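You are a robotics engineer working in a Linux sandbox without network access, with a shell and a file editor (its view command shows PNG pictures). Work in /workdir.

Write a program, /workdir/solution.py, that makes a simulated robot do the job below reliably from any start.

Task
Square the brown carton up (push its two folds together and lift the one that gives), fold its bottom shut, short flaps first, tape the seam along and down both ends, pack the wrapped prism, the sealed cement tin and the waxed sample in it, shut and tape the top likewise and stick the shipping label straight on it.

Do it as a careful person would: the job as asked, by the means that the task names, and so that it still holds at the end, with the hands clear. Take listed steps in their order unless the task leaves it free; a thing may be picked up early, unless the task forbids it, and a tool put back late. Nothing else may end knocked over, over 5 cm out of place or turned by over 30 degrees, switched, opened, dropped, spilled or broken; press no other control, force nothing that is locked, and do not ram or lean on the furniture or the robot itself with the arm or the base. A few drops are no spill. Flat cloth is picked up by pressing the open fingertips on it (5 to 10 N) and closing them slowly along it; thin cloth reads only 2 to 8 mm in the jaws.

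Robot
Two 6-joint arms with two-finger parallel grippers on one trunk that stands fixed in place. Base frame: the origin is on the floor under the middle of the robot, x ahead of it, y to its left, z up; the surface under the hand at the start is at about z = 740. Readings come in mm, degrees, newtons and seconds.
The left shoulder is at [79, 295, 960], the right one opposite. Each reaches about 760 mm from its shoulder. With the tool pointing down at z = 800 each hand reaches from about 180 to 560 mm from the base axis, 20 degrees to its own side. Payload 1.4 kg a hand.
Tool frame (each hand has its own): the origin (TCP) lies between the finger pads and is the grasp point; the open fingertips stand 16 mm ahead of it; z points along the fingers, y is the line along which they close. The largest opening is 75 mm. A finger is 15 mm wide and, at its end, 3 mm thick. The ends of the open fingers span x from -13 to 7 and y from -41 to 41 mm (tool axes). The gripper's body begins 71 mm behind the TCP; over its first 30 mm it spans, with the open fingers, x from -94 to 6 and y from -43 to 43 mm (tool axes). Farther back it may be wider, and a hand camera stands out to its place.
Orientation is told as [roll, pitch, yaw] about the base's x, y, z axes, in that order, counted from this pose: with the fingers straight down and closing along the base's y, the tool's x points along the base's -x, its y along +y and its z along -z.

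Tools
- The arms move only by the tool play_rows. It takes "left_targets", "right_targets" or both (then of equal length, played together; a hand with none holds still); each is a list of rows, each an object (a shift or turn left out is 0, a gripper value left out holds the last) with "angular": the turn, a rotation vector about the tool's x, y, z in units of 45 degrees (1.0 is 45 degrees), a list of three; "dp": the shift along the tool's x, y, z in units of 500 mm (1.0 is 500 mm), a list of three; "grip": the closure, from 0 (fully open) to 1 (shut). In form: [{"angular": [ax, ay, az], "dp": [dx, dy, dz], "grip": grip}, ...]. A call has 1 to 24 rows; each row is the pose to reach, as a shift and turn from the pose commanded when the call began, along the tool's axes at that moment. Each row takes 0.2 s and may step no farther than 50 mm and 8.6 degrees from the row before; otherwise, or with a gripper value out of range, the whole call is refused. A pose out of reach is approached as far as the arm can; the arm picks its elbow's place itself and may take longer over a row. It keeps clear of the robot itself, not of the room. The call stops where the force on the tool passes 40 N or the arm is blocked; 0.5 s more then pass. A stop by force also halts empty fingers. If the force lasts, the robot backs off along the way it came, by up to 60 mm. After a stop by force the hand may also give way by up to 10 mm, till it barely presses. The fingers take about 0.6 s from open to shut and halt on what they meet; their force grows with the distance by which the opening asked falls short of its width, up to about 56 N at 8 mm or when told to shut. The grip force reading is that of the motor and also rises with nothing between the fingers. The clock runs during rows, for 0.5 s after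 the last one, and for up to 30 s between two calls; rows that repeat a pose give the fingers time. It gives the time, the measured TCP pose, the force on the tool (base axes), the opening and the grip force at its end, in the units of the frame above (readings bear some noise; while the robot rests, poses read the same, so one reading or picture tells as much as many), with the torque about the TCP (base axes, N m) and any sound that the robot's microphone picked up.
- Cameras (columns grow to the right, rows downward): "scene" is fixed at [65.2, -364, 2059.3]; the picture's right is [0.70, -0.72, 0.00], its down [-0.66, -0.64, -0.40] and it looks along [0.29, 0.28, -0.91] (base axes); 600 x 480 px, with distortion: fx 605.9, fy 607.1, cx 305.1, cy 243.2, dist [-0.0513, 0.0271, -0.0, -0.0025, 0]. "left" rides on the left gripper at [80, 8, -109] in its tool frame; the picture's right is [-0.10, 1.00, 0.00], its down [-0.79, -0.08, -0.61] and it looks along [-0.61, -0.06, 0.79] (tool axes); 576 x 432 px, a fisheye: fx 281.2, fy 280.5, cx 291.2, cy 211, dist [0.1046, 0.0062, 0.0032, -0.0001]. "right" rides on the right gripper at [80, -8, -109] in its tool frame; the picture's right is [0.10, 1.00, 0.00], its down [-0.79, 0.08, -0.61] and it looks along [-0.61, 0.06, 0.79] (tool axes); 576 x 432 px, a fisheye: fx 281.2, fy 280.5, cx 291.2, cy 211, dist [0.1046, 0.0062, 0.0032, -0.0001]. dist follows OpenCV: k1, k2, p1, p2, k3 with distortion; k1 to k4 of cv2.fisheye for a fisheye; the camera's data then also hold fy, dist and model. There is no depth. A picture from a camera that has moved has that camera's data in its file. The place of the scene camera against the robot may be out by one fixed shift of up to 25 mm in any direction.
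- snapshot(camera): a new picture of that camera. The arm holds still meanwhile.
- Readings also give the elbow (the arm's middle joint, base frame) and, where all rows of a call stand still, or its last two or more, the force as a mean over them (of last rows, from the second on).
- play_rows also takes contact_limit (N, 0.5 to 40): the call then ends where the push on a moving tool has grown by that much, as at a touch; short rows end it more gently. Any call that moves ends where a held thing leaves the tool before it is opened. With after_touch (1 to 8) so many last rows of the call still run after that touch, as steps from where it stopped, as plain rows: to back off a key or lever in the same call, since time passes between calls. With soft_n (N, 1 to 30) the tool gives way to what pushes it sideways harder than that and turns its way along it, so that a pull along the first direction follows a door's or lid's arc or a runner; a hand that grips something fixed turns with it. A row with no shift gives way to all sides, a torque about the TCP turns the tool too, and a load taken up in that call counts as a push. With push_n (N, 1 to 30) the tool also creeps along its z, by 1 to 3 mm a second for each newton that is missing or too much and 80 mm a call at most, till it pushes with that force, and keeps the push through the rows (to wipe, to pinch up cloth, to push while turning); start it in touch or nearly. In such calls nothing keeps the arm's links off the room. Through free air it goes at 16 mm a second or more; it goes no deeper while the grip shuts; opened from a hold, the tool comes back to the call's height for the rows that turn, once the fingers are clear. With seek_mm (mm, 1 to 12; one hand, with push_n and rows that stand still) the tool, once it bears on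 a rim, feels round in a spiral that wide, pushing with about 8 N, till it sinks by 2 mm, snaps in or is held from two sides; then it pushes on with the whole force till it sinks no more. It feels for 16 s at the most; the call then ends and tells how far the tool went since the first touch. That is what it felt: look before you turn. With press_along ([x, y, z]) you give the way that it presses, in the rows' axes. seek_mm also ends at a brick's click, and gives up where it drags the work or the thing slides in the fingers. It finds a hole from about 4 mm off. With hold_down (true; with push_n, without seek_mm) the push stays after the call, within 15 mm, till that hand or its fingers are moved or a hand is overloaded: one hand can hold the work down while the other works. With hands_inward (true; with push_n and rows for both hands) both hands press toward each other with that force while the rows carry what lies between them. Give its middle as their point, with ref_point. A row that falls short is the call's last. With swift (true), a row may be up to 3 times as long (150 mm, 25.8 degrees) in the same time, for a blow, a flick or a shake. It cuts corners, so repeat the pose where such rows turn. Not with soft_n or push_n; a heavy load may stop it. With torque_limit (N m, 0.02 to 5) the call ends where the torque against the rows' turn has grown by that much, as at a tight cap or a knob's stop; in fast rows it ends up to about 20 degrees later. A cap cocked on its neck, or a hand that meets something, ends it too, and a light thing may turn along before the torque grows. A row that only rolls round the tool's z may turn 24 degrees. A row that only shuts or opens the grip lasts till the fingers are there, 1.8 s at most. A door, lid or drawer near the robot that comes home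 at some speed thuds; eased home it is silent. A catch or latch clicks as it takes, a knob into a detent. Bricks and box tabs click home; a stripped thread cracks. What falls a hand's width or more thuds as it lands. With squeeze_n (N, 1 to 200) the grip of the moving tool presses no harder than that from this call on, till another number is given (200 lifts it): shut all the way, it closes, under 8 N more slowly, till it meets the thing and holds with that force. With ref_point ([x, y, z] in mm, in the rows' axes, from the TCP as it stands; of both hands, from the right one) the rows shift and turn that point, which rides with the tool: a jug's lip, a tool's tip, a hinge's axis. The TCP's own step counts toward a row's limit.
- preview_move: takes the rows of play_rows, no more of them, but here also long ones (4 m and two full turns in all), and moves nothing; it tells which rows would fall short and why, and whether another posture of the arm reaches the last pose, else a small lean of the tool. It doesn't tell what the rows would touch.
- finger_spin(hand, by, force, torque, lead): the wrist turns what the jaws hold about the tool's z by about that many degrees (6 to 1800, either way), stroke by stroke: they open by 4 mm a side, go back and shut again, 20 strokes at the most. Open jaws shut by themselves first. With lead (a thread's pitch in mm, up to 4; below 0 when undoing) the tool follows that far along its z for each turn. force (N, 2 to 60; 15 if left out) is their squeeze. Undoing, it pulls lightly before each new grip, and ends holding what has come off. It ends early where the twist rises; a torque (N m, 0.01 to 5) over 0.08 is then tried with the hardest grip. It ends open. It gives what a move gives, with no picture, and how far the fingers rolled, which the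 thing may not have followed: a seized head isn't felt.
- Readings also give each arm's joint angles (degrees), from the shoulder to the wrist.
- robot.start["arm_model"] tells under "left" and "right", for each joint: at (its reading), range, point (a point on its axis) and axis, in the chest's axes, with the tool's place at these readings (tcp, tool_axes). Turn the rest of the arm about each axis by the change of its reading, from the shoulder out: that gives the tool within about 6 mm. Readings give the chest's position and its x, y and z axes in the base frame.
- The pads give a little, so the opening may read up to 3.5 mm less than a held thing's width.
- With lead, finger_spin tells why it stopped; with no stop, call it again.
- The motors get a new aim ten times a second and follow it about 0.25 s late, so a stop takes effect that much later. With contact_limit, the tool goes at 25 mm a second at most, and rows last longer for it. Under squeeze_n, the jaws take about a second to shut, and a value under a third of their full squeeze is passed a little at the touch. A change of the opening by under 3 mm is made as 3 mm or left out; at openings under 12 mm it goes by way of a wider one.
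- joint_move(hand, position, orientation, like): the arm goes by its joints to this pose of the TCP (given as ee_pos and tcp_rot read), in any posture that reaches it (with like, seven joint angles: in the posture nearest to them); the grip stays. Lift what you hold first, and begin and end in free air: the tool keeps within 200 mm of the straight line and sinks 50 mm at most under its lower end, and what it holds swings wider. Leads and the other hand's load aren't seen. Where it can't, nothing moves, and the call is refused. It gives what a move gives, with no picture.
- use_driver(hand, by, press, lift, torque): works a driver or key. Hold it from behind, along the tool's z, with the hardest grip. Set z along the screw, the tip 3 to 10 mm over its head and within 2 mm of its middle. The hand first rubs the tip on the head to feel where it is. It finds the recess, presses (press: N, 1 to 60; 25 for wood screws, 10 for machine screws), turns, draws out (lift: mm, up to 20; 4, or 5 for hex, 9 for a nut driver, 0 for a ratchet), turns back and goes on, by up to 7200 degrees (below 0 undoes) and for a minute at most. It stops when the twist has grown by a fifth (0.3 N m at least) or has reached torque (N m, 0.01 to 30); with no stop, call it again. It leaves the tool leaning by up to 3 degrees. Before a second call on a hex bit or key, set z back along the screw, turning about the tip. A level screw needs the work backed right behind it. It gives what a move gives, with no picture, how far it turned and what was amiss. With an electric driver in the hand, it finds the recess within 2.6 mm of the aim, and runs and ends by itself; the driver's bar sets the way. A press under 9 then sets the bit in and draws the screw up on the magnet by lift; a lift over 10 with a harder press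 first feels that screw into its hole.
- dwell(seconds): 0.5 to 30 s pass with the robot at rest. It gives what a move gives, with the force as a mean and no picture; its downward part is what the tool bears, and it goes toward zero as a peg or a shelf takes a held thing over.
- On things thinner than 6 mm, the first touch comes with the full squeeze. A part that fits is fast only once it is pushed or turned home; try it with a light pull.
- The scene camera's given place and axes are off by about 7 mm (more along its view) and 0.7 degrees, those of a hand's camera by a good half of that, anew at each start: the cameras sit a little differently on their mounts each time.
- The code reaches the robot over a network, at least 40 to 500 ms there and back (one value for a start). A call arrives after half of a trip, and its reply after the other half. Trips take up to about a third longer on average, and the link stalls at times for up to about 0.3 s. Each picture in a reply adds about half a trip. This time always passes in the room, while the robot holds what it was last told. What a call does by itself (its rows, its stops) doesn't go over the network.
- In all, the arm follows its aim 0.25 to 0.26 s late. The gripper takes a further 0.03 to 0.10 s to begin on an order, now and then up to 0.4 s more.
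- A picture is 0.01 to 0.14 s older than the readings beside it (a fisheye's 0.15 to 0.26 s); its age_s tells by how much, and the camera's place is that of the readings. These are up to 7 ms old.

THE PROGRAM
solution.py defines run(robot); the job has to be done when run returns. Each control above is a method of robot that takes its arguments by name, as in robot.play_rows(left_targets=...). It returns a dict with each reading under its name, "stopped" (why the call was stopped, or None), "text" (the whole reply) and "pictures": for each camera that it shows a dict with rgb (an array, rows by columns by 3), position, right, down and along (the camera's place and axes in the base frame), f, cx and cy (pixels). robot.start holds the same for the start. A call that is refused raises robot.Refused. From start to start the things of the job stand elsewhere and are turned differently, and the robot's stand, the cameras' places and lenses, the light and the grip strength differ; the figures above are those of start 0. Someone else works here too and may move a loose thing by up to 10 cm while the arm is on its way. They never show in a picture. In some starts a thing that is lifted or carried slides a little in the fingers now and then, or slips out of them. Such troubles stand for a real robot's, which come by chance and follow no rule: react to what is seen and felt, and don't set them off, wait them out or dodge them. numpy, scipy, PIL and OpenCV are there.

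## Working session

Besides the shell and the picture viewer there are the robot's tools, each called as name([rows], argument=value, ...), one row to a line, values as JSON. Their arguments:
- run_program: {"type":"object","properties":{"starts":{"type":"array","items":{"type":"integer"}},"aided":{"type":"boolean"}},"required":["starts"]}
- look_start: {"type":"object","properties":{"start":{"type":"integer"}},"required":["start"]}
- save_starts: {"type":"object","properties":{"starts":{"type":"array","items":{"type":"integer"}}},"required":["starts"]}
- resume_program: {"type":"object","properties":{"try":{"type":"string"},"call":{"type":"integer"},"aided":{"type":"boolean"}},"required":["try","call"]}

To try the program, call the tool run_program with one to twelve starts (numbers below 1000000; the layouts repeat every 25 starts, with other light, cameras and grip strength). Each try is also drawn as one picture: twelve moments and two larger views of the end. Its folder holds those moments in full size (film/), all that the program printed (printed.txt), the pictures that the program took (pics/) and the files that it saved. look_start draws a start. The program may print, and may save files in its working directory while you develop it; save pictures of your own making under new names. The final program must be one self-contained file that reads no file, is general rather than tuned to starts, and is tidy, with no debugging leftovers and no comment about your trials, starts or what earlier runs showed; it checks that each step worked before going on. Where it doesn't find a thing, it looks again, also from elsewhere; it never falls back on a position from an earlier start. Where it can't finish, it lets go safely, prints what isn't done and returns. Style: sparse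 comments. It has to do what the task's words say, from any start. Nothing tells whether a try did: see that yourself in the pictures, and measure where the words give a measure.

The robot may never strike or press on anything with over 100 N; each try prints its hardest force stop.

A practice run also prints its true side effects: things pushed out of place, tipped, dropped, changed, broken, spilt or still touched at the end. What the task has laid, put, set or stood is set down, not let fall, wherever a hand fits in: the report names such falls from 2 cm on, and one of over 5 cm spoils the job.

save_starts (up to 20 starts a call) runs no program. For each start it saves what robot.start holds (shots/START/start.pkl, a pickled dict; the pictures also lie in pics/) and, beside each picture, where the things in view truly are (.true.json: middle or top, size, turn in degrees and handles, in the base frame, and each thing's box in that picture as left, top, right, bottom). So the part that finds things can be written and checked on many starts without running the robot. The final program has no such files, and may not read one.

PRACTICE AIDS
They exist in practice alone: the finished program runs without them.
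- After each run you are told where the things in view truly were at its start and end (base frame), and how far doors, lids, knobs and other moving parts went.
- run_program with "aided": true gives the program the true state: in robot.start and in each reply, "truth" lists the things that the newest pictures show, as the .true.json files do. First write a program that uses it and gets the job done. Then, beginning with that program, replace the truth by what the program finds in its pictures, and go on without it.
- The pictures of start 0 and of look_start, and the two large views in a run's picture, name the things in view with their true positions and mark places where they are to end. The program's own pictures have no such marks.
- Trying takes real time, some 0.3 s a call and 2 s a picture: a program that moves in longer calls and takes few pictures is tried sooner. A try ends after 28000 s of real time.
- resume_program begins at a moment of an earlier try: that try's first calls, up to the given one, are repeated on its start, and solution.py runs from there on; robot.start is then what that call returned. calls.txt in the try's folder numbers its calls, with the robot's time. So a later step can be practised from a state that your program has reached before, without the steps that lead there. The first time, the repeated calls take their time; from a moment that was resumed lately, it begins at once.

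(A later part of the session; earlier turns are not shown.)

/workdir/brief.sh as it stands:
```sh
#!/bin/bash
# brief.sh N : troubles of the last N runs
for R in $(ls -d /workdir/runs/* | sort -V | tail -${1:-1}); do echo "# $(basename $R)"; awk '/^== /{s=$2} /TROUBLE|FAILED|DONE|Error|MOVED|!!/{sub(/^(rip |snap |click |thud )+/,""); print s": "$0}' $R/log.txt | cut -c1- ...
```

run_program(starts=[26,29,30,31,35], aided=true)

```text
start 26: the program ran to its end; ended at 1178 s after 626 calls; force stops 0; side effects: none; picture: runs/126_start26/film.png
truly, at the start (base frame, mm): wrapped prism middle [388.0, 146.0, 760.0], turned -131.0 degrees; brown carton inside top [417.0, -170.0, 818.0], turned -128.0 degrees; sealed cement tin middle [510.0, 254.0, 760.0], turned -74.0 degrees; waxed sample middle [395.0, 23.0, 760.0], turned 71.0 degrees; shipping label middle [610.0, 38.0, 815.0], turned -104.0 degrees; brown carton front bottom flap middle [382.0, -143.0, 742.0], turned to 0.0 degrees (shut 90.0, open 0.0); brown carton left bottom flap middle [406.0, -117.0, 748.0], turned to 0.0 degrees (shut 90.0, open 0.0); brown carton back bottom flap middle [290.0, -262.0, 751.0], turned to 0.0 degrees (shut 90.0, open 0.0); brown carton right bottom flap middle [272.0, -292.0, 744.0], turned to -0.0 degrees (shut 90.0, open 0.0); brown carton left wall middle [474.0, -169.0, 748.0], turned to 2.0 degrees (shut 90.0, open 0.0); brown carton back wall middle [361.0, -316.0, 751.0], turned to 178.0 degrees (shut 90.0, open 0.0); brown carton right wall middle [339.0, -344.0, 744.0], turned to 2.0 degrees (shut 90.0, open 0.0); brown carton left top flap middle [541.0, -221.0, 748.0], turned to 0.0 degrees (shut 90.0, open 0.0); brown carton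 front top flap middle [522.0, -251.0, 742.0], turned to 0.0 degrees (shut 90.0, open 0.0); brown carton back top flap middle [431.0, -370.0, 751.0], turned to 0.0 degrees (shut 90.0, open 0.0); brown carton right top flap middle [406.0, -395.0, 744.0], turned to -0.0 degrees (shut 90.0, open 0.0)
truly, at the end (base frame, mm): brown carton middle [446.0, -261.0, 792.0], turned 113.0 degrees; shipping label middle [497.0, -237.0, 845.0], turned -158.0 degrees
truly, parts that move: brown carton front bottom flap turns from 90 (shut) to 0 (open) degrees: 0 at the start, 0 to 90.3 on the way, 90 at the end; brown carton left bottom flap turns from 90 (shut) to 0 (open) degrees: 0 at the start, 0 to 137.1 on the way, 89.7 at the end; brown carton back bottom flap turns from 90 (shut) to 0 (open) degrees: 0 at the start, -1.3 to 90.3 on the way, 90 at the end; brown carton right bottom flap turns from 90 (shut) to 0 (open) degrees: -0 at the start, -0.3 to 140.2 on the way, 89.7 at the end; brown carton left wall turns from 90 (shut) to 0 (open) degrees: 2 at the start, 2 to 135 on the way, 89.7 at the end; brown carton back wall turns from 90 (shut) to 0 (open) degrees: 178 at the start, 45 to 178 on the way, 90.3 at the end; brown carton right wall turns from 90 (shut) to 0 (open) degrees: 2 at the start, 2 to 135 on the way, 89.7 at the end; brown carton left top flap turns from 90 (shut) to 0 (open) degrees: 0 at the start, -3 to 127.2 on the way, 89.9 at the end
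setback: the wrapped prism is not in the jaws

start 29: the program ran to its end; ended at 1385 s after 684 calls; force stops 0; side effects: none; picture: runs/126_start29/film.png
truly, at the start (base frame, mm): brown carton middle [500.0, -241.0, 742.0], turned -92.0 degrees; wrapped prism middle [468.0, 92.0, 760.0], turned 172.0 degrees; brown carton inside top [456.0, -239.0, 818.0], turned -92.0 degrees; sealed cement tin middle [591.0, 3.0, 760.0], turned 30.0 degrees; waxed sample middle [447.0, 215.0, 760.0], turned -6.0 degrees; shipping label middle [725.0, -6.0, 815.0], turned -66.0 degrees; brown carton left bottom flap middle [417.0, -203.0, 748.0], turned to 0.0 degrees (shut 90.0, open 0.0); brown carton front bottom flap middle [412.0, -238.0, 742.0], turned to 0.0 degrees (shut 90.0, open 0.0); brown carton left wall middle [502.0, -206.0, 748.0], turned to 2.0 degrees (shut 90.0, open 0.0); brown carton back bottom flap middle [406.0, -388.0, 751.0], turned to 0.0 degrees (shut 90.0, open 0.0); brown carton back wall middle [495.0, -391.0, 751.0], turned to 178.0 degrees (shut 90.0, open 0.0); brown carton left top flap middle [587.0, -209.0, 748.0], turned to 0.0 degrees (shut 90.0, open 0.0); brown carton front top flap middle [589.0, -244.0, 742.0], turned to 0.0 degrees (shut 90.0, open 0.0); brown carton back top flap middle [584.0, -394.0, 751.0], turned to 0.0 degrees (shut 90.0, open 0.0)
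truly, at the end (base frame, mm): brown carton middle [435.0, -171.0, 792.0], turned 131.0 degrees; shipping label middle [476.0, -136.0, 845.0], turned -137.0 degrees; brown carton front top flap middle [463.0, -146.0, 843.0], turned to 90.3 degrees (shut 90.0, open 0.0); brown carton left top flap middle [541.0, -176.0, 839.0], turned to 90.0 degrees (shut 90.0, open 0.0); brown carton left wall middle [566.0, -205.0, 792.0], turned to 89.8 degrees (shut 90.0, open 0.0); brown carton right top flap middle [444.0, -65.0, 839.0], turned to 90.0 degrees (shut 90.0, open 0.0); red tape gun middle [563.0, -636.0, 769.0], turned -5.0 degrees; brown carton back top flap middle [521.0, -95.0, 843.0], turned to 90.2 degrees (shut 90.0, open 0.0)
truly, parts that move: brown carton left bottom flap turns from 90 (shut) to 0 (open) degrees: 0 at the start, -0.2 to 133.8 on the way, 89.7 at the end; brown carton front bottom flap turns from 90 (shut) to 0 (open) degrees: 0 at the start, -0.1 to 90.3 on the way, 90 at the end; brown carton left wall turns from 90 (shut) to 0 (open) degrees: 2 at the start, 2 to 135 on the way, 89.8 at the end; brown carton back bottom flap turns from 90 (shut) to 0 (open) degrees: 0 at the start, -2.5 to 90.3 on the way, 90 at the end; brown carton back wall turns from 90 (shut) to 0 (open) degrees: 178 at the start, 45 to 178 on the way, 90.2 at the end; brown carton left top flap turns from 90 (shut) to 0 (open) degrees: 0 at the start, 0 to 126.8 on the way, 90 at the end; brown carton front top flap turns from 90 (shut) to 0 (open) degrees: 0 at the start, -1.4 to 90.3 on the way, 90.3 at the end; brown carton back top flap turns from 90 (shut) to 0 (open) degrees: 0 at the start, -0.3 to 90.3 on the way, 90.2 at the end
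setback: the carton has not opened

start 30: the program ran to its end; ended at 1722 s after 890 calls; force stops 0; side effects: none; picture: runs/126_start30/film.png
truly, at the start (base frame, mm): wrapped prism middle [420.0, -4.0, 760.0], turned 77.0 degrees; brown carton inside top [446.0, -301.0, 818.0], turned -88.0 degrees; sealed cement tin middle [653.0, 60.0, 760.0], turned 56.0 degrees; waxed sample middle [522.0, -10.0, 760.0], turned 73.0 degrees; shipping label middle [639.0, -114.0, 815.0], turned -91.0 degrees; brown carton left bottom flap middle [405.0, -267.0, 748.0], turned to 0.0 degrees (shut 90.0, open 0.0); brown carton front bottom flap middle [402.0, -303.0, 742.0], turned to 0.0 degrees (shut 90.0, open 0.0); brown carton left wall middle [489.0, -264.0, 748.0], turned to 2.0 degrees (shut 90.0, open 0.0); brown carton back bottom flap middle [408.0, -452.0, 751.0], turned to 0.0 degrees (shut 90.0, open 0.0); brown carton back wall middle [497.0, -449.0, 751.0], turned to 178.0 degrees (shut 90.0, open 0.0); brown carton left top flap middle [574.0, -261.0, 748.0], turned to 0.0 degrees (shut 90.0, open 0.0); brown carton front top flap middle [580.0, -296.0, 742.0], turned to 0.0 degrees (shut 90.0, open 0.0); brown carton back top flap middle [585.0, -445.0, 751.0], turned to 0.0 degrees (shut 90.0, open 0.0); label feeder middle [665.0, -114.0, 777.0], turned -91.0 degrees
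truly, at the end (base frame, mm): brown carton middle [401.0, -246.0, 792.0], turned 123.0 degrees; shipping label middle [449.0, -222.0, 845.0], turned -146.0 degrees; brown carton front top flap middle [433.0, -225.0, 843.0], turned to 90.3 degrees (shut 90.0, open 0.0); brown carton left top flap middle [505.0, -266.0, 839.0], turned to 90.0 degrees (shut 90.0, open 0.0); brown carton left wall middle [526.0, -299.0, 792.0], turned to 90.1 degrees (shut 90.0, open 0.0); brown carton right top flap middle [426.0, -143.0, 839.0], turned to 90.0 degrees (shut 90.0, open 0.0); brown carton back top flap middle [498.0, -184.0, 843.0], turned to 90.0 degrees (shut 90.0, open 0.0); red tape gun middle [460.0, -671.0, 769.0], turned 12.0 degrees; brown carton right wall middle [405.0, -110.0, 792.0], turned to 90.1 degrees (shut 90.0, open 0.0); brown carton back wall middle [530.0, -163.0, 792.0], turned to 89.9 degrees (shut 90.0, open 0.0)
truly, parts that move: brown carton left bottom flap turns from 90 (shut) to 0 (open) degrees: 0 at the start, 0 to 132.8 on the way, 89.7 at the end; brown carton front bottom flap turns from 90 (shut) to 0 (open) degrees: 0 at the start, -0.3 to 90.3 on the way, 90 at the end; brown carton left wall turns from 90 (shut) to 0 (open) degrees: 2 at the start, 2 to 135 on the way, 90.1 at the end; brown carton back bottom flap turns from 90 (shut) to 0 (open) degrees: 0 at the start, -2 to 90.2 on the way, 90 at the end; brown carton back wall turns from 90 (shut) to 0 (open) degrees: 178 at the start, 45 to 178 on the way, 89.9 at the end; brown carton left top flap turns from 90 (shut) to 0 (open) degrees: 0 at the start, 0 to 123.3 on the way, 90 at the end; brown carton front top flap turns from 90 (shut) to 0 (open) degrees: 0 at the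 start, -1.5 to 90.3 on the way, 90.3 at the end; brown carton back top flap turns from 90 (shut) to 0 (open) degrees: 0 at the start, -0.7 to 90.3 on the way, 90 at the end
setback: no place for the carton is in reach

start 31: the program ran to its end; ended at 1976 s after 1013 calls; force stops 0; side effects: none; picture: runs/126_start31/film.png
truly, at the start (base frame, mm): brown carton middle [435.0, 46.0, 742.0], turned -89.0 degrees; wrapped prism middle [249.0, 324.0, 760.0], turned -54.0 degrees; brown carton inside top [391.0, 45.0, 818.0], turned -89.0 degrees; sealed cement tin middle [411.0, 239.0, 760.0], turned -78.0 degrees; waxed sample middle [366.0, 375.0, 760.0], turned -167.0 degrees; shipping label middle [483.0, 333.0, 815.0], turned -67.0 degrees; brown carton left bottom flap middle [350.0, 79.0, 748.0], turned to 0.0 degrees (shut 90.0, open 0.0); brown carton front bottom flap middle [346.0, 44.0, 742.0], turned to 0.0 degrees (shut 90.0, open 0.0); brown carton back bottom flap middle [349.0, -106.0, 751.0], turned to 0.0 degrees (shut 90.0, open 0.0); brown carton left wall middle [435.0, 81.0, 748.0], turned to 2.0 degrees (shut 90.0, open 0.0); label feeder middle [507.0, 344.0, 777.0], turned -67.0 degrees; brown carton back wall middle [438.0, -104.0, 751.0], turned to 178.0 degrees (shut 90.0, open 0.0); brown carton left top flap middle [520.0, 82.0, 748.0], turned to 0.0 degrees (shut 90.0, open 0.0); brown carton front top flap middle [524.0, 47.0, 742.0], turned to 0.0 degrees (shut 90.0, open 0.0); brown carton back top flap middle [527.0, -103.0, 751.0], turned to 0.0 degrees (shut 90.0, open 0.0)
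truly, at the end (base frame, mm): brown carton middle [452.0, -199.0, 792.0], turned 106.0 degrees; shipping label middle [483.0, 333.0, 815.0], turned -67.0 degrees; label feeder middle [507.0, 344.0, 777.0], turned -67.0 degrees; brown carton front top flap middle [488.0, -188.0, 843.0], turned to 90.3 degrees (shut 90.0, open 0.0); brown carton left top flap middle [545.0, -247.0, 839.0], turned to 90.0 degrees (shut 90.0, open 0.0); brown carton left wall middle [556.0, -283.0, 792.0], turned to 88.9 degrees (shut 90.0, open 0.0); red tape gun middle [583.0, -390.0, 769.0], turned 44.0 degrees; brown carton back top flap middle [562.0, -164.0, 843.0], turned to 90.3 degrees (shut 90.0, open 0.0); brown carton right top flap middle [505.0, -105.0, 839.0], turned to 90.0 degrees (shut 90.0, open 0.0)
truly, parts that move: brown carton left bottom flap turns from 90 (shut) to 0 (open) degrees: 0 at the start, -0.5 to 139.1 on the way, 89.7 at the end; brown carton front bottom flap turns from 90 (shut) to 0 (open) degrees: 0 at the start, -0.1 to 90.3 on the way, 90 at the end; brown carton back bottom flap turns from 90 (shut) to 0 (open) degrees: 0 at the start, -1.3 to 90.3 on the way, 90 at the end; brown carton left wall turns from 90 (shut) to 0 (open) degrees: 2 at the start, 2 to 135 on the way, 88.9 at the end; brown carton back wall turns from 90 (shut) to 0 (open) degrees: 178 at the start, 45 to 178 on the way, 91.1 at the end; brown carton left top flap turns from 90 (shut) to 0 (open) degrees: 0 at the start, 0 to 123.9 on the way, 90 at the end; brown carton front top flap turns from 90 (shut) to 0 (open) degrees: 0 at the start, -1.4 to 90.3 on the way, 90.3 at the end; brown carton back top flap turns from 90 (shut) to 0 (open) degrees: 0 at the start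, 0 to 90.3 on the way, 90.3 at the end
setback: the tape gun is not back in its place
setback: the tape gun is not back in its place
setback: the tape gun is not back in its place
setback: stopped in row 7 (right hand): the held thing left the tool; the commanded pose is now the measured one
setback: the tape gun is not back in its place
setback: the tape gun is not back in its place

start 35: the program ran to its end; ended at 1417 s after 709 calls; force stops 0; side effects: none; picture: runs/126_start35/film.png
truly, at the start (base frame, mm): brown carton middle [530.0, -124.0, 742.0], turned -88.0 degrees; wrapped prism middle [386.0, 93.0, 760.0], turned -110.0 degrees; brown carton inside top [486.0, -126.0, 818.0], turned -88.0 degrees; sealed cement tin middle [487.0, 254.0, 760.0], turned -42.0 degrees; waxed sample middle [539.0, 133.0, 760.0], turned -78.0 degrees; shipping label middle [622.0, 105.0, 815.0], turned -88.0 degrees; brown carton front bottom flap middle [441.0, -127.0, 742.0], turned to 0.0 degrees (shut 90.0, open 0.0); brown carton left bottom flap middle [444.0, -92.0, 748.0], turned to 0.0 degrees (shut 90.0, open 0.0); brown carton back bottom flap middle [447.0, -277.0, 751.0], turned to 0.0 degrees (shut 90.0, open 0.0); brown carton left wall middle [529.0, -89.0, 748.0], turned to 2.0 degrees (shut 90.0, open 0.0); brown carton back wall middle [536.0, -274.0, 751.0], turned to 178.0 degrees (shut 90.0, open 0.0); brown carton left top flap middle [614.0, -86.0, 748.0], turned to 0.0 degrees (shut 90.0, open 0.0); brown carton front top flap middle [619.0, -121.0, 742.0], turned to 0.0 degrees (shut 90.0, open 0.0); brown carton back top flap middle [625.0, -270.0, 751.0], turned to 0.0 degrees (shut 90.0, open 0.0)
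truly, at the end (base frame, mm): brown carton middle [436.0, -255.0, 792.0], turned 115.0 degrees; shipping label middle [532.0, -210.0, 845.0], turned -156.0 degrees; brown carton front top flap middle [471.0, -239.0, 843.0], turned to 90.2 degrees (shut 90.0, open 0.0); brown carton left top flap middle [537.0, -289.0, 839.0], turned to 90.0 degrees (shut 90.0, open 0.0); brown carton left wall middle [553.0, -324.0, 792.0], turned to 89.8 degrees (shut 90.0, open 0.0); brown carton right top flap middle [475.0, -155.0, 839.0], turned to 90.0 degrees (shut 90.0, open 0.0); brown carton back top flap middle [541.0, -206.0, 843.0], turned to 90.3 degrees (shut 90.0, open 0.0); red tape gun middle [556.0, -518.0, 769.0], turned 11.0 degrees; brown carton right wall middle [459.0, -121.0, 792.0], turned to 89.8 degrees (shut 90.0, open 0.0); brown carton back wall middle [576.0, -190.0, 792.0], turned to 90.2 degrees (shut 90.0, open 0.0)
truly, parts that move: brown carton front bottom flap turns from 90 (shut) to 0 (open) degrees: 0 at the start, -0.6 to 90.3 on the way, 90 at the end; brown carton left bottom flap turns from 90 (shut) to 0 (open) degrees: 0 at the start, -0.1 to 138.3 on the way, 89.7 at the end; brown carton back bottom flap turns from 90 (shut) to 0 (open) degrees: 0 at the start, -2.5 to 90.3 on the way, 90 at the end; brown carton left wall turns from 90 (shut) to 0 (open) degrees: 2 at the start, 2 to 135 on the way, 89.8 at the end; brown carton back wall turns from 90 (shut) to 0 (open) degrees: 178 at the start, 45 to 178 on the way, 90.2 at the end; brown carton left top flap turns from 90 (shut) to 0 (open) degrees: 0 at the start, -2.1 to 125.7 on the way, 90 at the end; brown carton front top flap turns from 90 (shut) to 0 (open) degrees: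 0 at the start, -1.5 to 90.3 on the way, 90.2 at the end; brown carton back top flap turns from 90 (shut) to 0 (open) degrees: 0 at the start, -0.9 to 90.3 on the way, 90.3 at the end
setback: the carton has not opened
setback: the tape does not reach down the second end
setback: the wrapped prism is not where it was
```

```bash
cd /workdir; head -2 /tmp/dryall.txt; grep -l FAIL /tmp/dry_*.txt | xargs -n1 tail -1 | rev | cut -c1-200 | rev; ./brief.sh 5
```

```text
12 S S (356 -51 -92)22 (321 -41 -93)4 (392 -164 -31)45 G [moved prism(398 238 -144)] (356 43 -102)45 (353 39 -101)1 (446 -227 -63)11 [moved gun(307 -703 30)] (454 -223 -64)13 85s 922s
21 S S (357 -121 -84)40 (387 -110 -99)8 (452 -127 -27)28 G (344 -12 -102)46 (339 -8 -100)2 [moved gun(404 -550 49)] (503 -198 -60)12 [moved gun(470 -564 46)] (495 -193 -61)8 105s 934s
# 126_start26
2: TROUBLE 105 the wrapped prism is not in the jaws ['square', 'make_room', 'shift_item', 'take']
14: DONE #626 t1178
# 126_start29
2: TROUBLE 110 the carton has not opened ['square', 'push_folds']
14: DONE #684 t1384
# 126_start30
14: TROUBLE 772 no place for the carton is in reach ['label', 'take_label', 'position']
14: !! 866 ["left hand out of reach, approached as far as the arm can: row 1 (row 1: the arm can't take that pose from this posture; short by 0"]
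14: !! 868 ['left hand out of reach, approached as far as the arm can: row 18 (row 18: joint 4 at its end (1 is at the shoulder); short by 6.0 ']
14: DONE #890 t1722
# 126_start31
13: TROUBLE 609 the tape gun is not back in its place []
13: TROUBLE 704 the tape gun is not back in its place []
13: TROUBLE 801 the tape gun is not back in its place []
13: !! 818 ['stopped in row 7 (right hand): the held thing left the tool; the commanded pose is now the measured one']
13: TROUBLE 818 stopped in row 7 (right hand): the held thing left the tool; the commanded pose is now the measured one ['return_gun', 'move_gun', 'go']
13: TROUBLE 914 the tape gun is not back in its place []
13: TROUBLE 1009 the tape gun is not back in its place []
13: FAILED putting the tape gun back
# 126_start35
2: TROUBLE 93 the carton has not opened ['square', 'push_folds']
5: TROUBLE 318 the tape does not reach down the second end ['tape']
7:     MOVED 440 wrapped prism 0.68 (381 297 -125) err 3 1 0 0
7: TROUBLE 440 the wrapped prism is not where it was ['<lambda>', 'pack', 'take', 'sight']
14: DONE #709 t1416bash: rev: command not found
bash: rev: command not found
xargs: tail: terminated by signal 13
```

```bash
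cd /workdir; grep -c FAIL /tmp/dryall.txt; for f in $(grep -l FAIL /tmp/dry_*.txt); do tail -1 $f | tail -c 200; done; for r in runs/126*; do echo $r; grep "apart\|clamp\|swing [4-6]\|pushed" $r/log.txt | head -7 | cut -c1-130; done; awk '/^== 13/{p=1} p' runs/126_start31/log.txt | head -40 | cut -c1-150
```

```text
1
push_folds-14 (483 -60 -84)62 (473 -113 -80)27 (487 -91 -16)78 G G G [the tape gun cannot be taken] G G G G G G G G G G G G FAIL 5 the carton is out of reach ['tape', 'position', 'halfway'] 142s 381s
runs/126_start26
   clamp 3 6 1 F -15 -2 4 | -7 0 1 F 16 2 1 |
   clamp 1 6 -3 F -19 0 17 | -25 -2 36 F 24 0 5 |
   pushed 25 #124 th 33 off -3 0 0 rot 0 0 -1 0 0 0 0/0 0 - 0
   swing 46 -7 -3 8 #126 th 52 off -3 0 0 rot 0 0 -1 0 0 0 0/0 0 - 0
   apart 10 -3
   swing 66 -14 -3 5 #128 th 74 off -2 -1 0 rot 0 0 -2 0 0 0 0/0 0 - 0
   apart 10 -12
runs/126_start29
   clamp -1 0 -1 F -17 -4 5 | -9 1 1 F 17 3 1 |
   clamp -1 -1 -3 F -19 -2 17 | -57 -1 75 F 23 1 10 |
   pushed 37 #104 th 58 off 7 -2 0 rot 0 0 -3 0 0 1 0/0 0 - 0
   swing 46 -37 -13 6 #106 th 60 off 9 -1 0 rot 0 0 -4 0 0 1 0/0 0 - 0
   apart -40 5
   swing 66 -21 -6 -2 #108 th 68 off 8 1 0 rot 0 0 -3 0 0 1 0/0 0 - 0
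   apart -40 18
runs/126_start30
   clamp 2 -4 -5 F -15 -5 3 | -7 -2 -1 F 16 2 -1 |
   clamp 2 -5 -7 F -19 -2 17 | -26 -3 39 F 25 0 7 |
   pushed 26 #106 th 39 off -1 0 0 rot 0 0 0 0 1 0 0/0 0 0 -
   swing 47 -10 -2 9 #108 th 55 off -1 0 0 rot 0 0 0 0 1 0 0/0 0 0 -
   apart 3 0
   swing 66 -14 0 4 #110 th 76 off 0 0 0 rot 0 0 0 0 1 0 0/0 0 - 0
   apart 3 -8
runs/126_start31
   clamp 12 -3 1 F -15 0 2 | 0 -1 2 F 18 2 2 |
   clamp 9 -3 -2 F -18 2 12 | -11 3 19 F 26 0 3 |
   pushed 18 #69 th 20 off 1 1 0 rot 0 0 1 0 0 0 0/0 0 0 -
   swing 48 -4 3 8 #71 th 54 off 1 1 0 rot 0 0 1 0 0 0 0/0 0 0 -
   apart 13 -11
   swing 66 -13 2 7 #73 th 76 off 2 0 0 rot 0 0 1 0 0 0 0/0 0 - 0
   apart 13 -22
runs/126_start35
   clamp 3 0 -2 F -16 -4 3 | -8 -3 2 F 16 2 1 |
   clamp 2 0 -4 F -18 -2 16 | -32 -5 48 F 25 0 8 |
   pushed 30 #89 th 52 off -3 -4 0 rot 0 0 -4 0 0 0 0/0 0 0 -
   swing 45 -36 -16 5 #91 th 51 off -3 -4 0 rot 0 0 -4 0 0 0 0/0 0 - 0
   apart -41 14
   swing 5 -6 3 3 #93 th 23 off 2 0 0 rot 0 0 0 0 0 0 -/0 0 0 0
   pushed 23 #114 th 23 off -2 1 0 rot 0 0 0 0 0 - 0/0 0 0 0
== 13 putting the tape gun back #520 t1140 cpu88 th 90 - - - -/- - - -
drawn tape gun (513 -479 57) (561 -516 61)
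    own 534 tape gun 0.85 (561 -513 60) err 1 -1 0 0
   took tape gun 21.9
    own 545 tape gun 0.92 (557 -494 55) err 2 -2 0 0
   took tape gun 22.0
drawn tape gun (552 -480 54) (521 -507 54)
    own 573 tape gun 0.86 (522 -501 54) err 5 0 0 1
   took tape gun 21.8
drawn tape gun (534 -478 47) (506 -502 46)
    own 601 tape gun 0.88 (507 -499 45) err 3 0 0 0
   took tape gun 21.8
TROUBLE 609 the tape gun is not back in its place []
    saw 628 tape gun 0.00 False err ?
drawn tape gun (507 -481 45) (566 -485 46)
    own 634 tape gun 0.86 (568 -479 46) err 6 0 0 0
   took tape gun 21.8
drawn tape gun (548 -472 46) (517 -498 45)
    own 658 tape gun 0.84 (519 -493 44) err 5 -1 0 0
   took tape gun 21.8
    saw 679 tape gun 0.00 False err ?
drawn tape gun (515 -479 45) (567 -482 45)
    own 685 tape gun 0.90 (569 -477 45) err 6 0 0 0
   took tape gun 21.8
drawn tape gun (549 -470 45) (520 -496 44)
TROUBLE 704 the tape gun is not back in its place []
    own 713 tape gun 0.90 (521 -492 44) err 4 -1 0 0
   took tape gun 21.8
    saw 733 tape gun 0.00 False err ?
drawn tape gun (518 -477 44) (571 -480 43)
    own 739 tape gun 0.86 (573 -473 44) err 7 1 0 1
   took tape gun 21.9
drawn tape gun (552 -467 43) (511 -481 42)
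    own 762 tape gun 0.85 (514 -478 42) err 3 -1 0 0
   took tape gun 21.8
    saw 787 tape gun 0.00 False err ?
drawn tape gun (511 -465 43) (560 -482 42)
    own 793 tape gun 0.90 (562 -477 42) err 6 0 0 0
   took tape gun 21.8
TROUBLE 801 the tape gun is not back in its place []
```

```bash
cd /workdir && grep -n "^def \|^class \|    def " src/70_tape.py
```

```text
10:def on_top(x):
14:class Stroke:
17:    def __init__(self, rig, B, grasp):
23:    def gun(self, x, z, slope):
27:    def hand(self, x, z, slope):
30:    def wrench(self, step):
34:    def roller(self):
37:    def learn(self, off):
41:    def check_hold(self):
43:        def slid(x):
57:    def go(self, *keys, mm=7.0, rest=1):
70:    def bulk(self, *keys):
75:def stroke_for(rig, B, things):
84:def steadying(rig, stroke, things):
91:    def options():
103:def taping_cost(rig, B, things):
111:def gun_mover(rig, goal):
116:def move_gun(rig, goal):
129:def return_gun(rig):
144:def ready_gun(rig, grasp):
148:    def cost(T):
163:def tape(rig):
185:def taping_place(carton):
189:def run_seam(rig, stroke, things, steady):
229:def taped(carton, views, line):
```

```bash
cd /workdir && sed -n 1,9p src/70_tape.py; sed -n 75,245p src/70_tape.py; sed -n 159,182p src/48_things.py; grep -n "gun" runs/126_start31/log.txt | head -20 | cut -c1-130
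```

```text
ROLLER, ROLLER_RADIUS = vec(236, -35, 0), 12.0
END, FIRST, CUT = HALF[0] + ROLLER_RADIUS, -56.0, -57.0
GUN_TILTS = (0, 8, 15, 22)
STATIONS = [(-END - 30, FIRST, 92), (-END, FIRST, 92), (-END, 12, 92), (-55, 12, 85), (15, 12, 63), (85, 12, 42),
            (END, 10, 36), (END, CUT, 36), (END, CUT, 60), (END + 25, CUT, 60)]


def stroke_for(rig, B, things):
    """The best tilt of the hand on the gun for taping the carton there."""
    strokes = [(abs(tilt - 8) / 8, Stroke(rig, B, Gun.grasp(tilt))) for tilt in GUN_TILTS]
    tight = min(room(moved(strokes[0][1].gun(*key), Gun.balls), things) for key in STATIONS)
    options = [(cost + max(0, 30 - tight) / 2 + (90 - s.brink) / 5, [s.hand(*key) for key in STATIONS], s.grasp)
               for cost, s in strokes if tight > 8]
    return choose(rig, "right", options, things + [carton_body(B, top=LID)], Gun.width)


def steadying(rig, stroke, things):
    """Where the left hand can wait for the gun to pass, and then hold the carton down."""
    S, left, dice = stroke.S, rig.arm["left"], rig.dice()
    passing = stroke.bulk(*map(on_top, (-55, -10, 35)))
    ending = stroke.bulk(on_top(stroke.brink - 3), (END, CUT, 36), (END + 20, CUT, 60))
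    body = [Box(S, (-HALF[0], -HALF[1], -200), (HALF[0], HALF[1], 0))]

    def options():
        for _ in range(150):
            R = leaning(dice, unit(S[:3, 1] * 0.4 - UP), 30)
            x, y = dice.uniform((max(-55, stroke.brink - 110), -60), (stroke.brink - 60, -25))
            T = tip_on(apply(S, (x, y, 0)), R, -UP)
            wait = shifted(T, UP * 25 + S[:3, 1] * (-105 - y))
            q, spare = left.solve(wait)
            if spare > 2 and rig.inland(apply(S, (x, y, 0))) > 20 and room(left.balls(q, 0), passing) > 20:
                yield 10 * (1 + R[2, 2]) - x / 15 - y / 8, [wait, (T, body)], (wait, T)
    return choose(rig, "left", options(), things + ending, 0, clear=30, least=12)


def taping_cost(rig, B, things):
    """With the bottom, that takes in steadying the light carton and turning it over afterwards."""
    things = rig.things(rig.carton, rig.gun, *rig.items)
    cost, grasp = stroke_for(rig, B, things)
    bottom = [lambda: steadying(rig, Stroke(rig, B, grasp), things)[0] / 2, lambda: tipping_cost(rig, B, things) / 2]
    return total_of(lambda: cost, lambda: pin_for(rig, B, things)[0], *bottom * (rig.carton.lower == OPEN))


def gun_mover(rig, goal):
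    gun = rig.gun
    return min((hold_for(rig, h, gun, Gun.grasps(), gun.T, blend(gun.T, goal, 0.5), goal) + (h,) for h in HANDS), key=lambda plan: plan[0])


def move_gun(rig, goal):
    """Slides the gun over the table, or carries it where something is in the way."""
    gun, (_, grasp, hand) = rig.gun, gun_mover(rig, goal)
    require(grasp is not None, "the tape gun is out of reach")
    apart = [min(gun.distance(blend(gun.T, goal, t), other) for other in rig.loose(gun)) for t in np.linspace(0, 1, 9)]
    take(rig, hand, gun, grasp)
    if min(apart) < min(5, apart[0] - 3):
        rig.go(hand, from_above(rig.arm[hand].goal)[0], mm=12)
        bring_over(rig, hand, goal)
    set_down(rig, hand, goal)
    rig.find(gun, [rig.look("scene"), rig.look(hand)])


def return_gun(rig):
    """Brings the gun to its place, in stages if the wrist cannot turn it at once."""
    gun = rig.gun
    for _ in range(7):
        if norm(apply(gun.T, gun.middle) - apply(gun.home, gun.middle)) < 22 and close(gun, gun.home, 35, 15):
            return
        stages = (blend(gun.T @ pose(gun.middle), gun.home @ pose(gun.middle), t) @ pose(-gun.middle) for t in (1, 0.75, 0.5, 0.3))
        goal = next((T for T in stages if gun_mover(rig, T)[0] < 70 and all(gun.distance(T, t) > 0 for t in rig.loose(gun))), None)
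        if goal is None:
            draw(rig, gun, lambda T: gap(T, gun.home)[0] / 5)
        else:
            move_gun(rig, goal)
    raise Trouble("the tape gun is not back in its place")


def ready_gun(rig, grasp):
    """Turns the gun till the wrist can take it as the taping needs."""
    gun = rig.gun

    def cost(T):
        return hold_for(rig, "right", gun, [(0, grasp)], T, turned(T, rz(-5), T[:3, 3]))[0]

    for patience in (12, 30, 60):
        if cost(gun.T) > patience:
            there, goal = find_place(gun.at, [(*gun.home[:2, 3], heading(gun.home) + 30)], (25, 25, 12), lambda T: footing(rig, gun, T),
                                     lambda T: total_of(lambda: 2 * cost(T), lambda: gun_mover(rig, T)[0]))
            log("gun", where(gun.T), round(min(999, cost(gun.T))), "to", goal is not None and where(goal), round(min(there, 999)))  # dev
            if goal is None:
                return_gun(rig)
            elif cost(goal) + 6 < cost(gun.T):
                move_gun(rig, goal)
    require(hold_for(rig, "right", gun, [(0, grasp)], gun.T)[0] < math.inf, "the tape gun cannot be taken")


def tape(rig):
    """Shuts the long flaps and runs the gun up one end, along the seam and down the other end."""
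    carton, right = rig.carton, rig.arm["right"]
    position(rig, taping_cost, taping_place(carton), dragging if carton.upper == SHUT else carrying, 70)
    B, things = carton.T, rig.things(carton, rig.gun)
    grasp, pin = stroke_for(rig, B, things)[1], pin_for(rig, B, things)[1]
    require(grasp is not None and pin, "the seam is out of reach")
    steady = steadying(rig, Stroke(rig, B, grasp), things)[1] if carton.lower == OPEN else None
    ready_gun(rig, grasp)
    take(rig, "right", rig.gun, grasp)
    rig.go("right", shifted(right.goal, UP * 90), mm=12)
    pin_flaps(rig, pin)
    run_seam(rig, Stroke(rig, B, right.grasp), things + [carton_body(B, top=LID)], steady)
    bring_over(rig, "right", rig.gun.T)
    set_down(rig, "right", rig.gun.T)
    require(taped(carton, rig.review()[:1], [(x, 0, LID) for x in range(-100, 101, 5)]), "there is no tape on the seam")
    tail = [(-HALF[0], 0, LID - down) for down in range(8, 44, 4)]
    views = rig.peek("left", apply(carton.T, tail[-1]), apply(carton.T, (-270, 0, 190)))
    require(taped(carton, views, tail), "the tape does not reach down the second end")
    rig.park()


def taping_place(carton):
    return [(450, -100, -30) if carton.lower == OPEN else (480, -170, -60)]


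def run_seam(rig, stroke, things, steady):
    left = rig.arm["left"]
    rig.travel("right", stroke.hand(*stroke.step[:3]), things, speed=0.7)
    stroke.check_hold()
    stroke.go((-END, FIRST, 92, 0, 0), (-END, FIRST, 92, 6, 0), rest=3)
    stroke.learn(vec(-END - stroke.roller()[0], 0, 0))
    rips = stroke.go((-END, -36, 92, 6, 1), mm=1.5)
    rips += stroke.go((-END, -8, 92, 6, 1), (-END, 2, 92, 3, 1), (-END + 3, 18, 91, 0.5, 0), (-98, 19, 90, 0.5, 0), mm=5)
    require(rips, "the tape has not taken on the first end")
    stroke.go((-95, 12, 90, 0.5, 0), (-92, 12, 90, 0.5, -4), (-85, 12, 89, 0.5, -7), (-42, 12, 83, 0.5, -7))
    rig.carton.fold(SHUT)
    trace(rig, "on")  # dev
    rig.run({"left": [left.aim] * 3}, push={"left": [-UP * 12, -UP * 6, UP * 0]})
    rig.go("left", shifted(left.goal, UP * 25 + stroke.S[:3, 0] * 20))
    rig.travel("left", steady[0] if steady else rig.parks["left"], things, opening=0 if steady else 75)
    stroke.check_hold()
    if steady:
        stroke.go((*on_top(stroke.brink), 0.5, -7))
        rig.go("left", shifted(steady[1], UP * 20))
        rig.go("left", steady[1], mm=7)
        rig.run({"left": [steady[1]] * 4}, push={"left": [-UP * force for force in (4, 8, 13, 18)]})
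    stroke.go((*on_top(90), 0.5, -7))
    stroke.check_hold()
    stroke.learn(UP * (9.5 - stroke.roller()[2]))
    trace(rig, "held")  # dev
    give = 3 if steady else 12
    stroke.go((106, 12, 38, 0.5, -6), (114, 13, 36, 0, 0), (END, 10, 36, 0, 0), (END + 2, -18, 36, 0, -1), mm=5)
    stroke.go((END, -20, 36, -5, -1))
    for k, z in enumerate((-36, -44, -51, CUT), 1):
        stroke.aside -= np.clip(0.6 * stroke.roller()[1], -4, 4)
        stroke.go((END - give * k / 4, z, 36, -6, -1), mm=1 if k > 1 else 3)
    stroke.go((END - give, CUT, 60, -4.5, -1))
    stroke.go((END - give, CUT, 60, 0, 0), (END + 25, CUT, 60, 0, 0))
    trace(rig, f"cut {rips}")  # dev
    if steady:
        rig.run({"left": [steady[1]] * 3}, push={"left": [-UP * 12, -UP * 6, UP * 0]})
        rig.go("left", shifted(steady[1], UP * 20), steady[0])
        rig.park("left")


def taped(carton, views, line):
    """Whether a line shows tape, which is warmer in colour than the card beside it, wherever it is in view."""
    bare = 0
    for view in views:
        px = view.project(apply(carton.T, np.array(line)[:, None] + np.outer((0, -8, 8, -60, -52, 52, 60), (0, 1, 0))))
        warmth = view.sample(px, tones(view)[..., 0])[view.sample(px, view.clear).min(1) > 0.9]
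        if len(line) < 20: log("   tail", ints(10 * (warmth[:, :3].max(1) - np.median(warmth[:, 3:], 1))))  # dev
        bare += (np.abs(warmth[:, :3].T - np.median(warmth[:, 3:], 1)).max(0) < 0.09).sum()
    return bare < 4
class Gun(Thing):
    """The tape gun. Its origin is in the handle, x points toward the roller, z up as it lies."""

    name, hint, height, width, weight, middle = "tape gun", "red", 29, 22, 4.2, vec(115, 15, 0)
    looks = {"red": [block((-59, -11, -16), (72, 11, 16)), cylinder(128, 26, 38, 24, 25)]}
    boxes = (((-60, -12, -29), (75, 12, 17)), ((72, -30, -29), (184, 82, 29)), ((180, -48, -29), (248, 10, 29)))
    balls = np.array([(x, 0, 0, 19) for x in (-50, -20, 10, 40, 65)]
                     + [(128 + 30 * cosd(t), 26 + 30 * sind(t), 0, 33) for t in range(0, 360, 45)]
                     + [(x, y, z, 15) for x, y in ((236, -35), (215, -20), (190, -15)) for z in (-15, 15)], float)
    crown, home = vec(128, 26, 25), None

    @staticmethod
    def grasp(tilt):
        """The hold for taping, with the camera over the roll."""
        return pose((55, 0, -8), ry(-tilt) @ axes(-UP, x=(1, 0, 0)))

    @staticmethod
    def grasps():
        ways = [(0, 18 - tilt / 2, tilt, -1) for tilt in (0, 15, 30, 40)] + [(8, 18 + 1.5 * tilt, tilt, -1) for tilt in (-15, -30)]
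        ways += [(6, 35 + min(0, 2 * tilt), tilt, 1) for tilt in (-25, 0, 20)]
        return [(fee + abs(tilt) / 8 + abs(lean), pose((x, 0, -4), rx(lean) @ ry(-tilt) @ axes(-UP, x=(side, 0, 0))))
                for fee, x, tilt, side in ways for lean in (0, -13, 13, -26, 26)]


49:gun (515 -414 43) 999 to (515 -472 57) 10
50:    own 206 tape gun 0.85 (517 -414 43) err 1 -1 0 0
51:   took tape gun 21.8
52:    own 218 tape gun 0.77 (515 -477 57) err 2 -1 0 0
53:   took tape gun 21.9
64:   gun -126 -56 92 6 0 at -122 1 -62 F -9 -2 -4
65:rip    gun -126 -36 92 6 1 at -125 2 -43 F -6 0 -6
66:rip    gun -98 19 90 0 0 at -92 1 15 F -4 -2 -3
67:rip, rip    gun -42 12 83 0 -7 at -40 2 8 F -2 -1 4
70:rip, rip, rip, rip    gun 90 12 42 0 -7 at 95 -3 7 F -1 -2 3
71:   gun 90 12 42 0 -7 at 95 -2 7 F -1 -1 3
74:   gun 128 -18 36 0 -1 at 128 2 -22 F -1 0 -3
75:rip    gun 126 -20 36 -5 -1 at 119 7 -23 F 3 1 -1
76:   gun 125 -36 36 -6 -1 at 119 3 -38 F 3 1 -1
77:rip    gun 124 -44 36 -6 -1 at 118 1 -44 F 4 1 -2
78:   gun 123 -51 36 -6 -1 at 118 -1 -51 F 6 1 -2
79:   gun 122 -57 36 -6 -1 at 118 -1 -56 F 6 1 -1
80:snap    gun 122 -57 60 -4 -1 at 120 -9 -52 F 6 1 -2
81:   gun 150 -57 60 0 0 at 149 -9 -54 F -1 -3 -4
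134:    own 464 tape gun 0.72 (519 -478 58) err 2 -1 0 0
```

```bash
cd /workdir && cat src/74_label.py src/80_job.py; awk '/^== 13/{p=1} p' runs/126_start30/log.txt | head -40 | cut -c1-150
```

```text
LAYING = ((-36, 110), (-32, 78), (-34, 66), (-40, 54), (-47, 42))
LEAVING = (-80, 45)


def label_grasp(yaw, flip):
    return place((0, 8, 0), rz(yaw) @ axes((0, 1, 0), y=(0, 0, flip)), (-3, 0, 8))


def peeling(feeder, grasp, pitch):
    """The hand's poses as it comes to the label's free end, takes it, and pulls it off."""
    P = feeder @ pose((0, -30, 0), rx(-pitch)) @ pose((0, -26, 0)) @ grasp
    return [shifted(P, feeder[:3, :3] @ off) for off in ((0, -45, 0), (0, 0, 0), (0, -25, 20), (0, -55, 70))]


def laying(S, grasp, x, z):
    return S @ pose((x, 0, z), rz(-90) @ rx(-20)) @ grasp


def label_places(B):
    """Poses for the label: lengthwise on a long flap, x toward the end that is laid first."""
    return [B @ pose((0, y, LID), rz(turn)) for y, turn in itertools.product((-24, 24), (0, 180))]


def lay_for(rig, hand, grasps, B, things):
    """The best place for the label, grasp on it, and axes of the other hand, which presses it on."""
    body, dice, plans = [carton_body(B, LID, LID)], rig.dice(), []
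    for S in label_places(B):
        def options(h):
            if h == hand:
                return [(cost, [laying(S, way[0], *at) for at in (LAYING[0], LAYING[-1], LEAVING)], way) for cost, way in grasps]
            return [(25 * (1 + R[2, 2]), [(tip_on(apply(S, at), R, -UP), body) for at in ((85, 0, 50), (42, 0, 0), (-42, 0, 0))], R)
                    for R in (leaning(dice, -UP, 38) for _ in range(60))]

        cost, ways = choose_pair(rig, options, things)
        plans.append((cost, ways and (S, ways[hand], ways[rig.other(hand).hand])))
    return cheapest(plans)


def label_for(rig, B, things):
    plans = []
    for hand in HANDS:
        ways = [(abs(yaw) / 8 + pitch / 8, (label_grasp(yaw, flip), pitch)) for yaw in range(-60, 61, 12) for flip in (1, -1) for pitch in (0, 14, 26)]
        options = [(cost, peeling(rig.feeder.T, *way), way) for cost, way in ways]
        around = rig.things(rig.feeder, rig.carton) + [carton_body(B, LID, LID)]
        grasps = [found[:2] for found in rank(rig, hand, options, around, 36, 30)]
        cost, way = lay_for(rig, hand, grasps, B, things) if grasps else NO_PLAN
        plans.append((cost, way and (hand, way[1])))
    return cheapest(plans)


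def label_cost(rig, B, things):
    return label_for(rig, B, things)[0]


def take_label(rig):
    position(rig, label_cost, [(480, -90, -60)], dragging, 30)
    way = label_for(rig, rig.carton.T, rig.things(rig.carton))[1]
    require(way, "the label is out of reach")
    hand, (grasp, pitch) = way
    rig.travel(hand, peeling(rig.feeder.T, grasp, pitch)[0], rig.things(), opening=30 + pitch / 2)
    rig.watch()
    rig.trim(hand)
    rig.look(hand); log("label", hand, grasp[:3, 2], grasp[2, 1], pitch)  # dev
    poses = peeling(rig.feeder.T, grasp, pitch)
    rig.go(hand, poses[1], mm=8)
    rig.grip(hand, 0)
    log("   opening", rig.arm[hand].opening)  # dev
    require(rig.arm[hand].opening < 3, "the jaws have not shut on the label")
    rig.arm[hand].hold(rig.label, grasp)
    rig.label.grasp = grasp
    rig.go(hand, *poses[2:], mm=5)


def confirm_taken(rig, views):
    """Makes sure that the label has left the feeder."""
    feeder = rig.feeder
    waiting = shows(Feeder(), past(views, feeder, rig.loose(feeder)), feeder.T, "white") > 0.45
    log("   on feeder", round(shows(Feeder(), past(views, feeder, rig.loose(feeder)), feeder.T, "white"), 2))  # dev
    if waiting:
        rig.label.grasp = None
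        for arm in rig.arm.values():
            arm.hold(None)
    feeder.show_label(waiting)
    require(not waiting, "the label is still on the feeder")


def stick_label(rig):
    """One hand lays the label's far end on the lid, the other presses it on and wipes it down."""
    arm = next(arm for arm in rig.arm.values() if arm.held)
    hand, other = arm.hand, rig.other(arm.hand).hand
    arm.hold(rig.label)
    way = lay_for(rig, hand, [(0, [rig.label.grasp])], rig.carton.T, rig.things(rig.carton))[1]
    arm.hold(rig.label, rig.label.grasp)
    require(way, "the lid is out of reach")
    S, (grasp,), R = way

    def tip(x, z=0.0):
        return tip_on(apply(S, (x, 0, z)), R, -UP)

    def press(x):
        rig.go(other, tip(x, 30))
        rig.go(other, tip(x), mm=6)
        rig.run({other: [tip(x)] * 2}, push={other: [-UP * 4, -UP * 7]}, rest=3)

    rig.travel(hand, laying(S, grasp, *LAYING[0]), rig.things(), speed=0.6)
    confirm_taken(rig, [rig.look("scene")])
    rig.watch(other)
    arm.hold(rig.label)
    rig.travel(other, tip(85, 50), rig.things(), opening=0)
    rig.trim(hand)
    rig.look(hand)  # dev
    rig.go(hand, *[laying(S, grasp, *at) for at in LAYING[1:]], mm=4)
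    trace(rig, "laid"); rig.look(other)  # dev
    press(42)
    arm.hold(None)
    rig.grip(hand, 10)
    rig.go(hand, laying(S, grasp, *LEAVING), mm=5)
    rig.park(hand)
    for x in (14, -14, -42):
        rig.go(other, tip(x + 28), tip(x + 28, 35), mm=12)
        press(x)
        rig.look(other)  # dev
    rig.go(other, tip(-42), tip(-42, 50))


def labelled(rig):
    views, B = rig.review(), rig.carton.T
    confirm_taken(rig, views)
    score, T = likeliest(track(rig.label, views[:1], S) for S in label_places(B)[::2])
    log("   label", round(score, 2), T is not None and off(rig.label, T, B), "true", off(rig.label, true_pose(rig.label, DEV["truth"]), true_pose(rig.carton, DEV["truth"])))  # dev
    return score > 0.45 and abs(wrap(heading(T) - heading(B), 180)) < 10 and (np.abs(apply(inv(B), T[:3, 3]))[:2] < (60, 46)).all()


def label(rig):
    if rig.label.grasp is None:
        take_label(rig)
    if any(arm.held for arm in rig.arm.values()):
        stick_label(rig)
    require(labelled(rig), "the label is not straight on the lid")


STEPS = [("measuring the arms", Cell.calibrate), ("finding the things", Cell.survey), ("squaring the carton", square),
         ("folding the short bottom flaps", fold_short), ("folding the long bottom flaps", fold_long), ("taping the bottom", tape),
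         ("turning the carton over", tip_over), ("packing the prism", lambda rig: pack(rig, 0)),
         ("packing the tin", lambda rig: pack(rig, 1)), ("packing the sample", lambda rig: pack(rig, 2)),
         ("folding the short top flaps", fold_short), ("folding the long top flaps", fold_long),
         ("taping the top", tape), ("putting the tape gun back", return_gun), ("sticking the label on", label)]


def withdraw(rig, hand):
    """Takes a hand out of the work; what it carries goes back on the table."""
    arm = rig.arm[hand]
    thing = arm.held
    if thing and (arm.grasp is None or abs(arm.opening - thing.width) > 0.7 * thing.width):
        thing.loose = True
        arm.hold(None)
    if not arm.held:
        rig.grip(hand, min(75, arm.opening + 14))
    way = [arm.goal @ pose((0, 0, 0 if arm.held else -35))]
    while len(way) < 12 and room(arm.balls(arm.solve(way[-1])[0]), rig.things()) < 15 and arm.solve(shifted(way[-1], UP * 20))[1] > 0:
        way.append(shifted(way[-1], UP * 20))
    if room(arm.balls(), rig.things()) < 15:
        rig.go(hand, *way, mm=12)
    rig.resync(hand)
    if arm.held and thing is not rig.label:
        bring_over(rig, hand, thing.T)
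        set_down(rig, hand, thing.T)


def let_go(rig):
    for h in HANDS:
        rig.resync(h)
    rig.run({h: [arm.q] for h, arm in rig.arm.items()})
    for h in HANDS:
        withdraw(rig, h)
    rig.park()


def attempt(rig, step):
    """Does a step, and after a setback looks at everything anew and tries again."""
    for again in range(6):
        try:
            if again:
                let_go(rig)
                if rig.gun.home is not None:
                    rig.survey()
            step(rig)
            return True
        except (Trouble, rig.robot.Refused) as trouble:
            print("setback:", trouble)
            dev_trouble(rig, trouble)  # dev
            rig.setbacks += 1
    return False


def run(robot):
    rig = Cell(robot)
    for k, (_, step) in enumerate(STEPS):
        if not attempt(rig, step):
            attempt(rig, let_go)
            print("not done:", ", ".join(name for name, _ in STEPS[k:]))
            return
    print("done")
== 13 putting the tape gun back #625 t1210 cpu108 th 90 - - - -/- - - -
    own 628 tape gun 0.92 (362 -682 28) err 3 1 0 0
   took tape gun 21.9
== 14 sticking the label on #636 t1223 cpu108 th 90 - - - -/- 90 - -
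position label_cost (487 -239 -70) here 999
   goal (462 -202 -52) 26
   dragged 41 -24 0 [ 4.2 -3.  -3.1] 5 -2 0 [ 2.9  1.1 -1.7]
position label_cost (474 -214 -62) here 999
   goal (462 -202 -52) 26
   dragged 9 -6 0 [ 1.5 -1.4 -1.2] 2 4 0 [ 0.8  5.2 -0.3]
position label_cost (473 -213 -61) here 999
   goal (462 -202 -52) 26
   dragged 0 -1 0 [-1.7  0.3  0.8] 2 8 0 [ 0.7  6.  -0.2]
position label_cost (473 -213 -61) here 999
   goal (462 -202 -52) 26
   dragged -1 0 0 [-1.9  0.5  1. ] 2 6 0 [ 0.9  5.9 -0.3]
position label_cost (473 -213 -61) here 999
   goal (462 -202 -52) 26
   dragged 0 -1 0 [-2.  -0.   0.8] 3 9 0 [ 1.   5.9 -0.4]
position label_cost (471 -211 -60) here 999
   goal (462 -202 -52) 26
   dragged 1 0 0 [-1.9  0.5  1. ] 3 0 0 [ 1.6  3.1 -0.8]
position label_cost (468 -208 -59) here 999
   goal (462 -202 -52) 26
   dragged -3 0 0 [-4.   1.   2.1] 1 -1 0 [ 1.2  2.5 -0.6]
position label_cost (468 -208 -59) here 999
   goal (462 -202 -52) 26
   dragged -2 0 0 [-2.1  0.4  1.1] 2 1 0 [ 0.7  2.7 -0.3]
TROUBLE 772 no place for the carton is in reach ['label', 'take_label', 'position']
    saw 778 label feeder 0.52 (638 -115 -91) err 1 -1 0 0
position label_cost (468 -208 -59) here 999
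   goal (462 -202 -52) 32
   dragged 0 1 0 [-2.7  0.9  1.4] 2 2 0 [ 1.4  2.5 -0.5]
position label_cost (468 -208 -59) here 999
   goal (462 -202 -52) 32
   dragged 3 0 0 [-2.7  0.4  1.2] 2 -3 0 [ 1.6  2.6 -0.6]
position label_cost (467 -206 -58) here 59
   goal (462 -202 -49) 31
   dragged -4 0 0 [-4.2  0.4  1.9] 5 3 0 [ 3.2  3.5 -1.3]
position label_cost (467 -206 -58) here 60
```

```bash
cd /workdir && for r in $(ls -d runs/1[012]* | sort -V); do awk -v r=$(basename $r) '/^== 14/{p=1} p&&/position label/{s=s" "$3" "$4" "$5$7; n++} p&&/  goal/{s=s" >"$2" "$3" "$4$5} END{if(n>1) print r, substr(s,1,230)}' $r/log.txt 2>/dev/null; done; awk '/^== 14/{p=1} p' runs/126_start30/log.txt | tail -16 | cut -c1-170
```

```text
105_start20  (534 33 -99)999 >(462 -90 -46)81 (452 -90 -46)999 >(462 -90 -46)81 (467 -90 -47)71
109_start7  (490 -191 -58)12 (490 -191 -58)9 (490 -191 -58)9
126_start29  (515 -213 -62)999 >(486 -117 -44)31 (494 -122 -49)28
126_start30  (487 -239 -70)999 >(462 -202 -52)26 (474 -214 -62)999 >(462 -202 -52)26 (473 -213 -61)999 >(462 -202 -52)26 (473 -213 -61)999 >(462 -202 -52)26 (473 -213 -61)999 >(462 -202 -52)26 (471 -211 -60)999 >(462 -202 -52)26 (468 -208 -59
   goal (462 -202 -49) 31
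   dragged -4 0 0 [-4.2  0.4  1.9] 5 3 0 [ 3.2  3.5 -1.3]
position label_cost (467 -206 -58) here 60
   goal (462 -202 -49) 31
   dragged -4 0 0 [-4.7  0.9  2.3] 4 2 0 [ 3.   3.5 -1.2]
position label_cost (467 -206 -57) here 58
label left [0.7 0.7 0. ] -1.0 26
   opening 0.3
   on feeder 0.0
   laid #861 th 90 off -2 0 0 rot 0 0 0 - - - -/90 90 90 90
!! 866 ["left hand out of reach, approached as far as the arm can: row 1 (row 1: the arm can't take that pose from this posture; short by 0"]
!! 868 ['left hand out of reach, approached as far as the arm can: row 18 (row 18: joint 4 at its end (1 is at the shoulder); short by 6.0 ']
   desync left False 30
   on feeder 0.0
   label 0.94 4 -25 52 1 true 6 -23 53 -89
DONE #890 t1722
```

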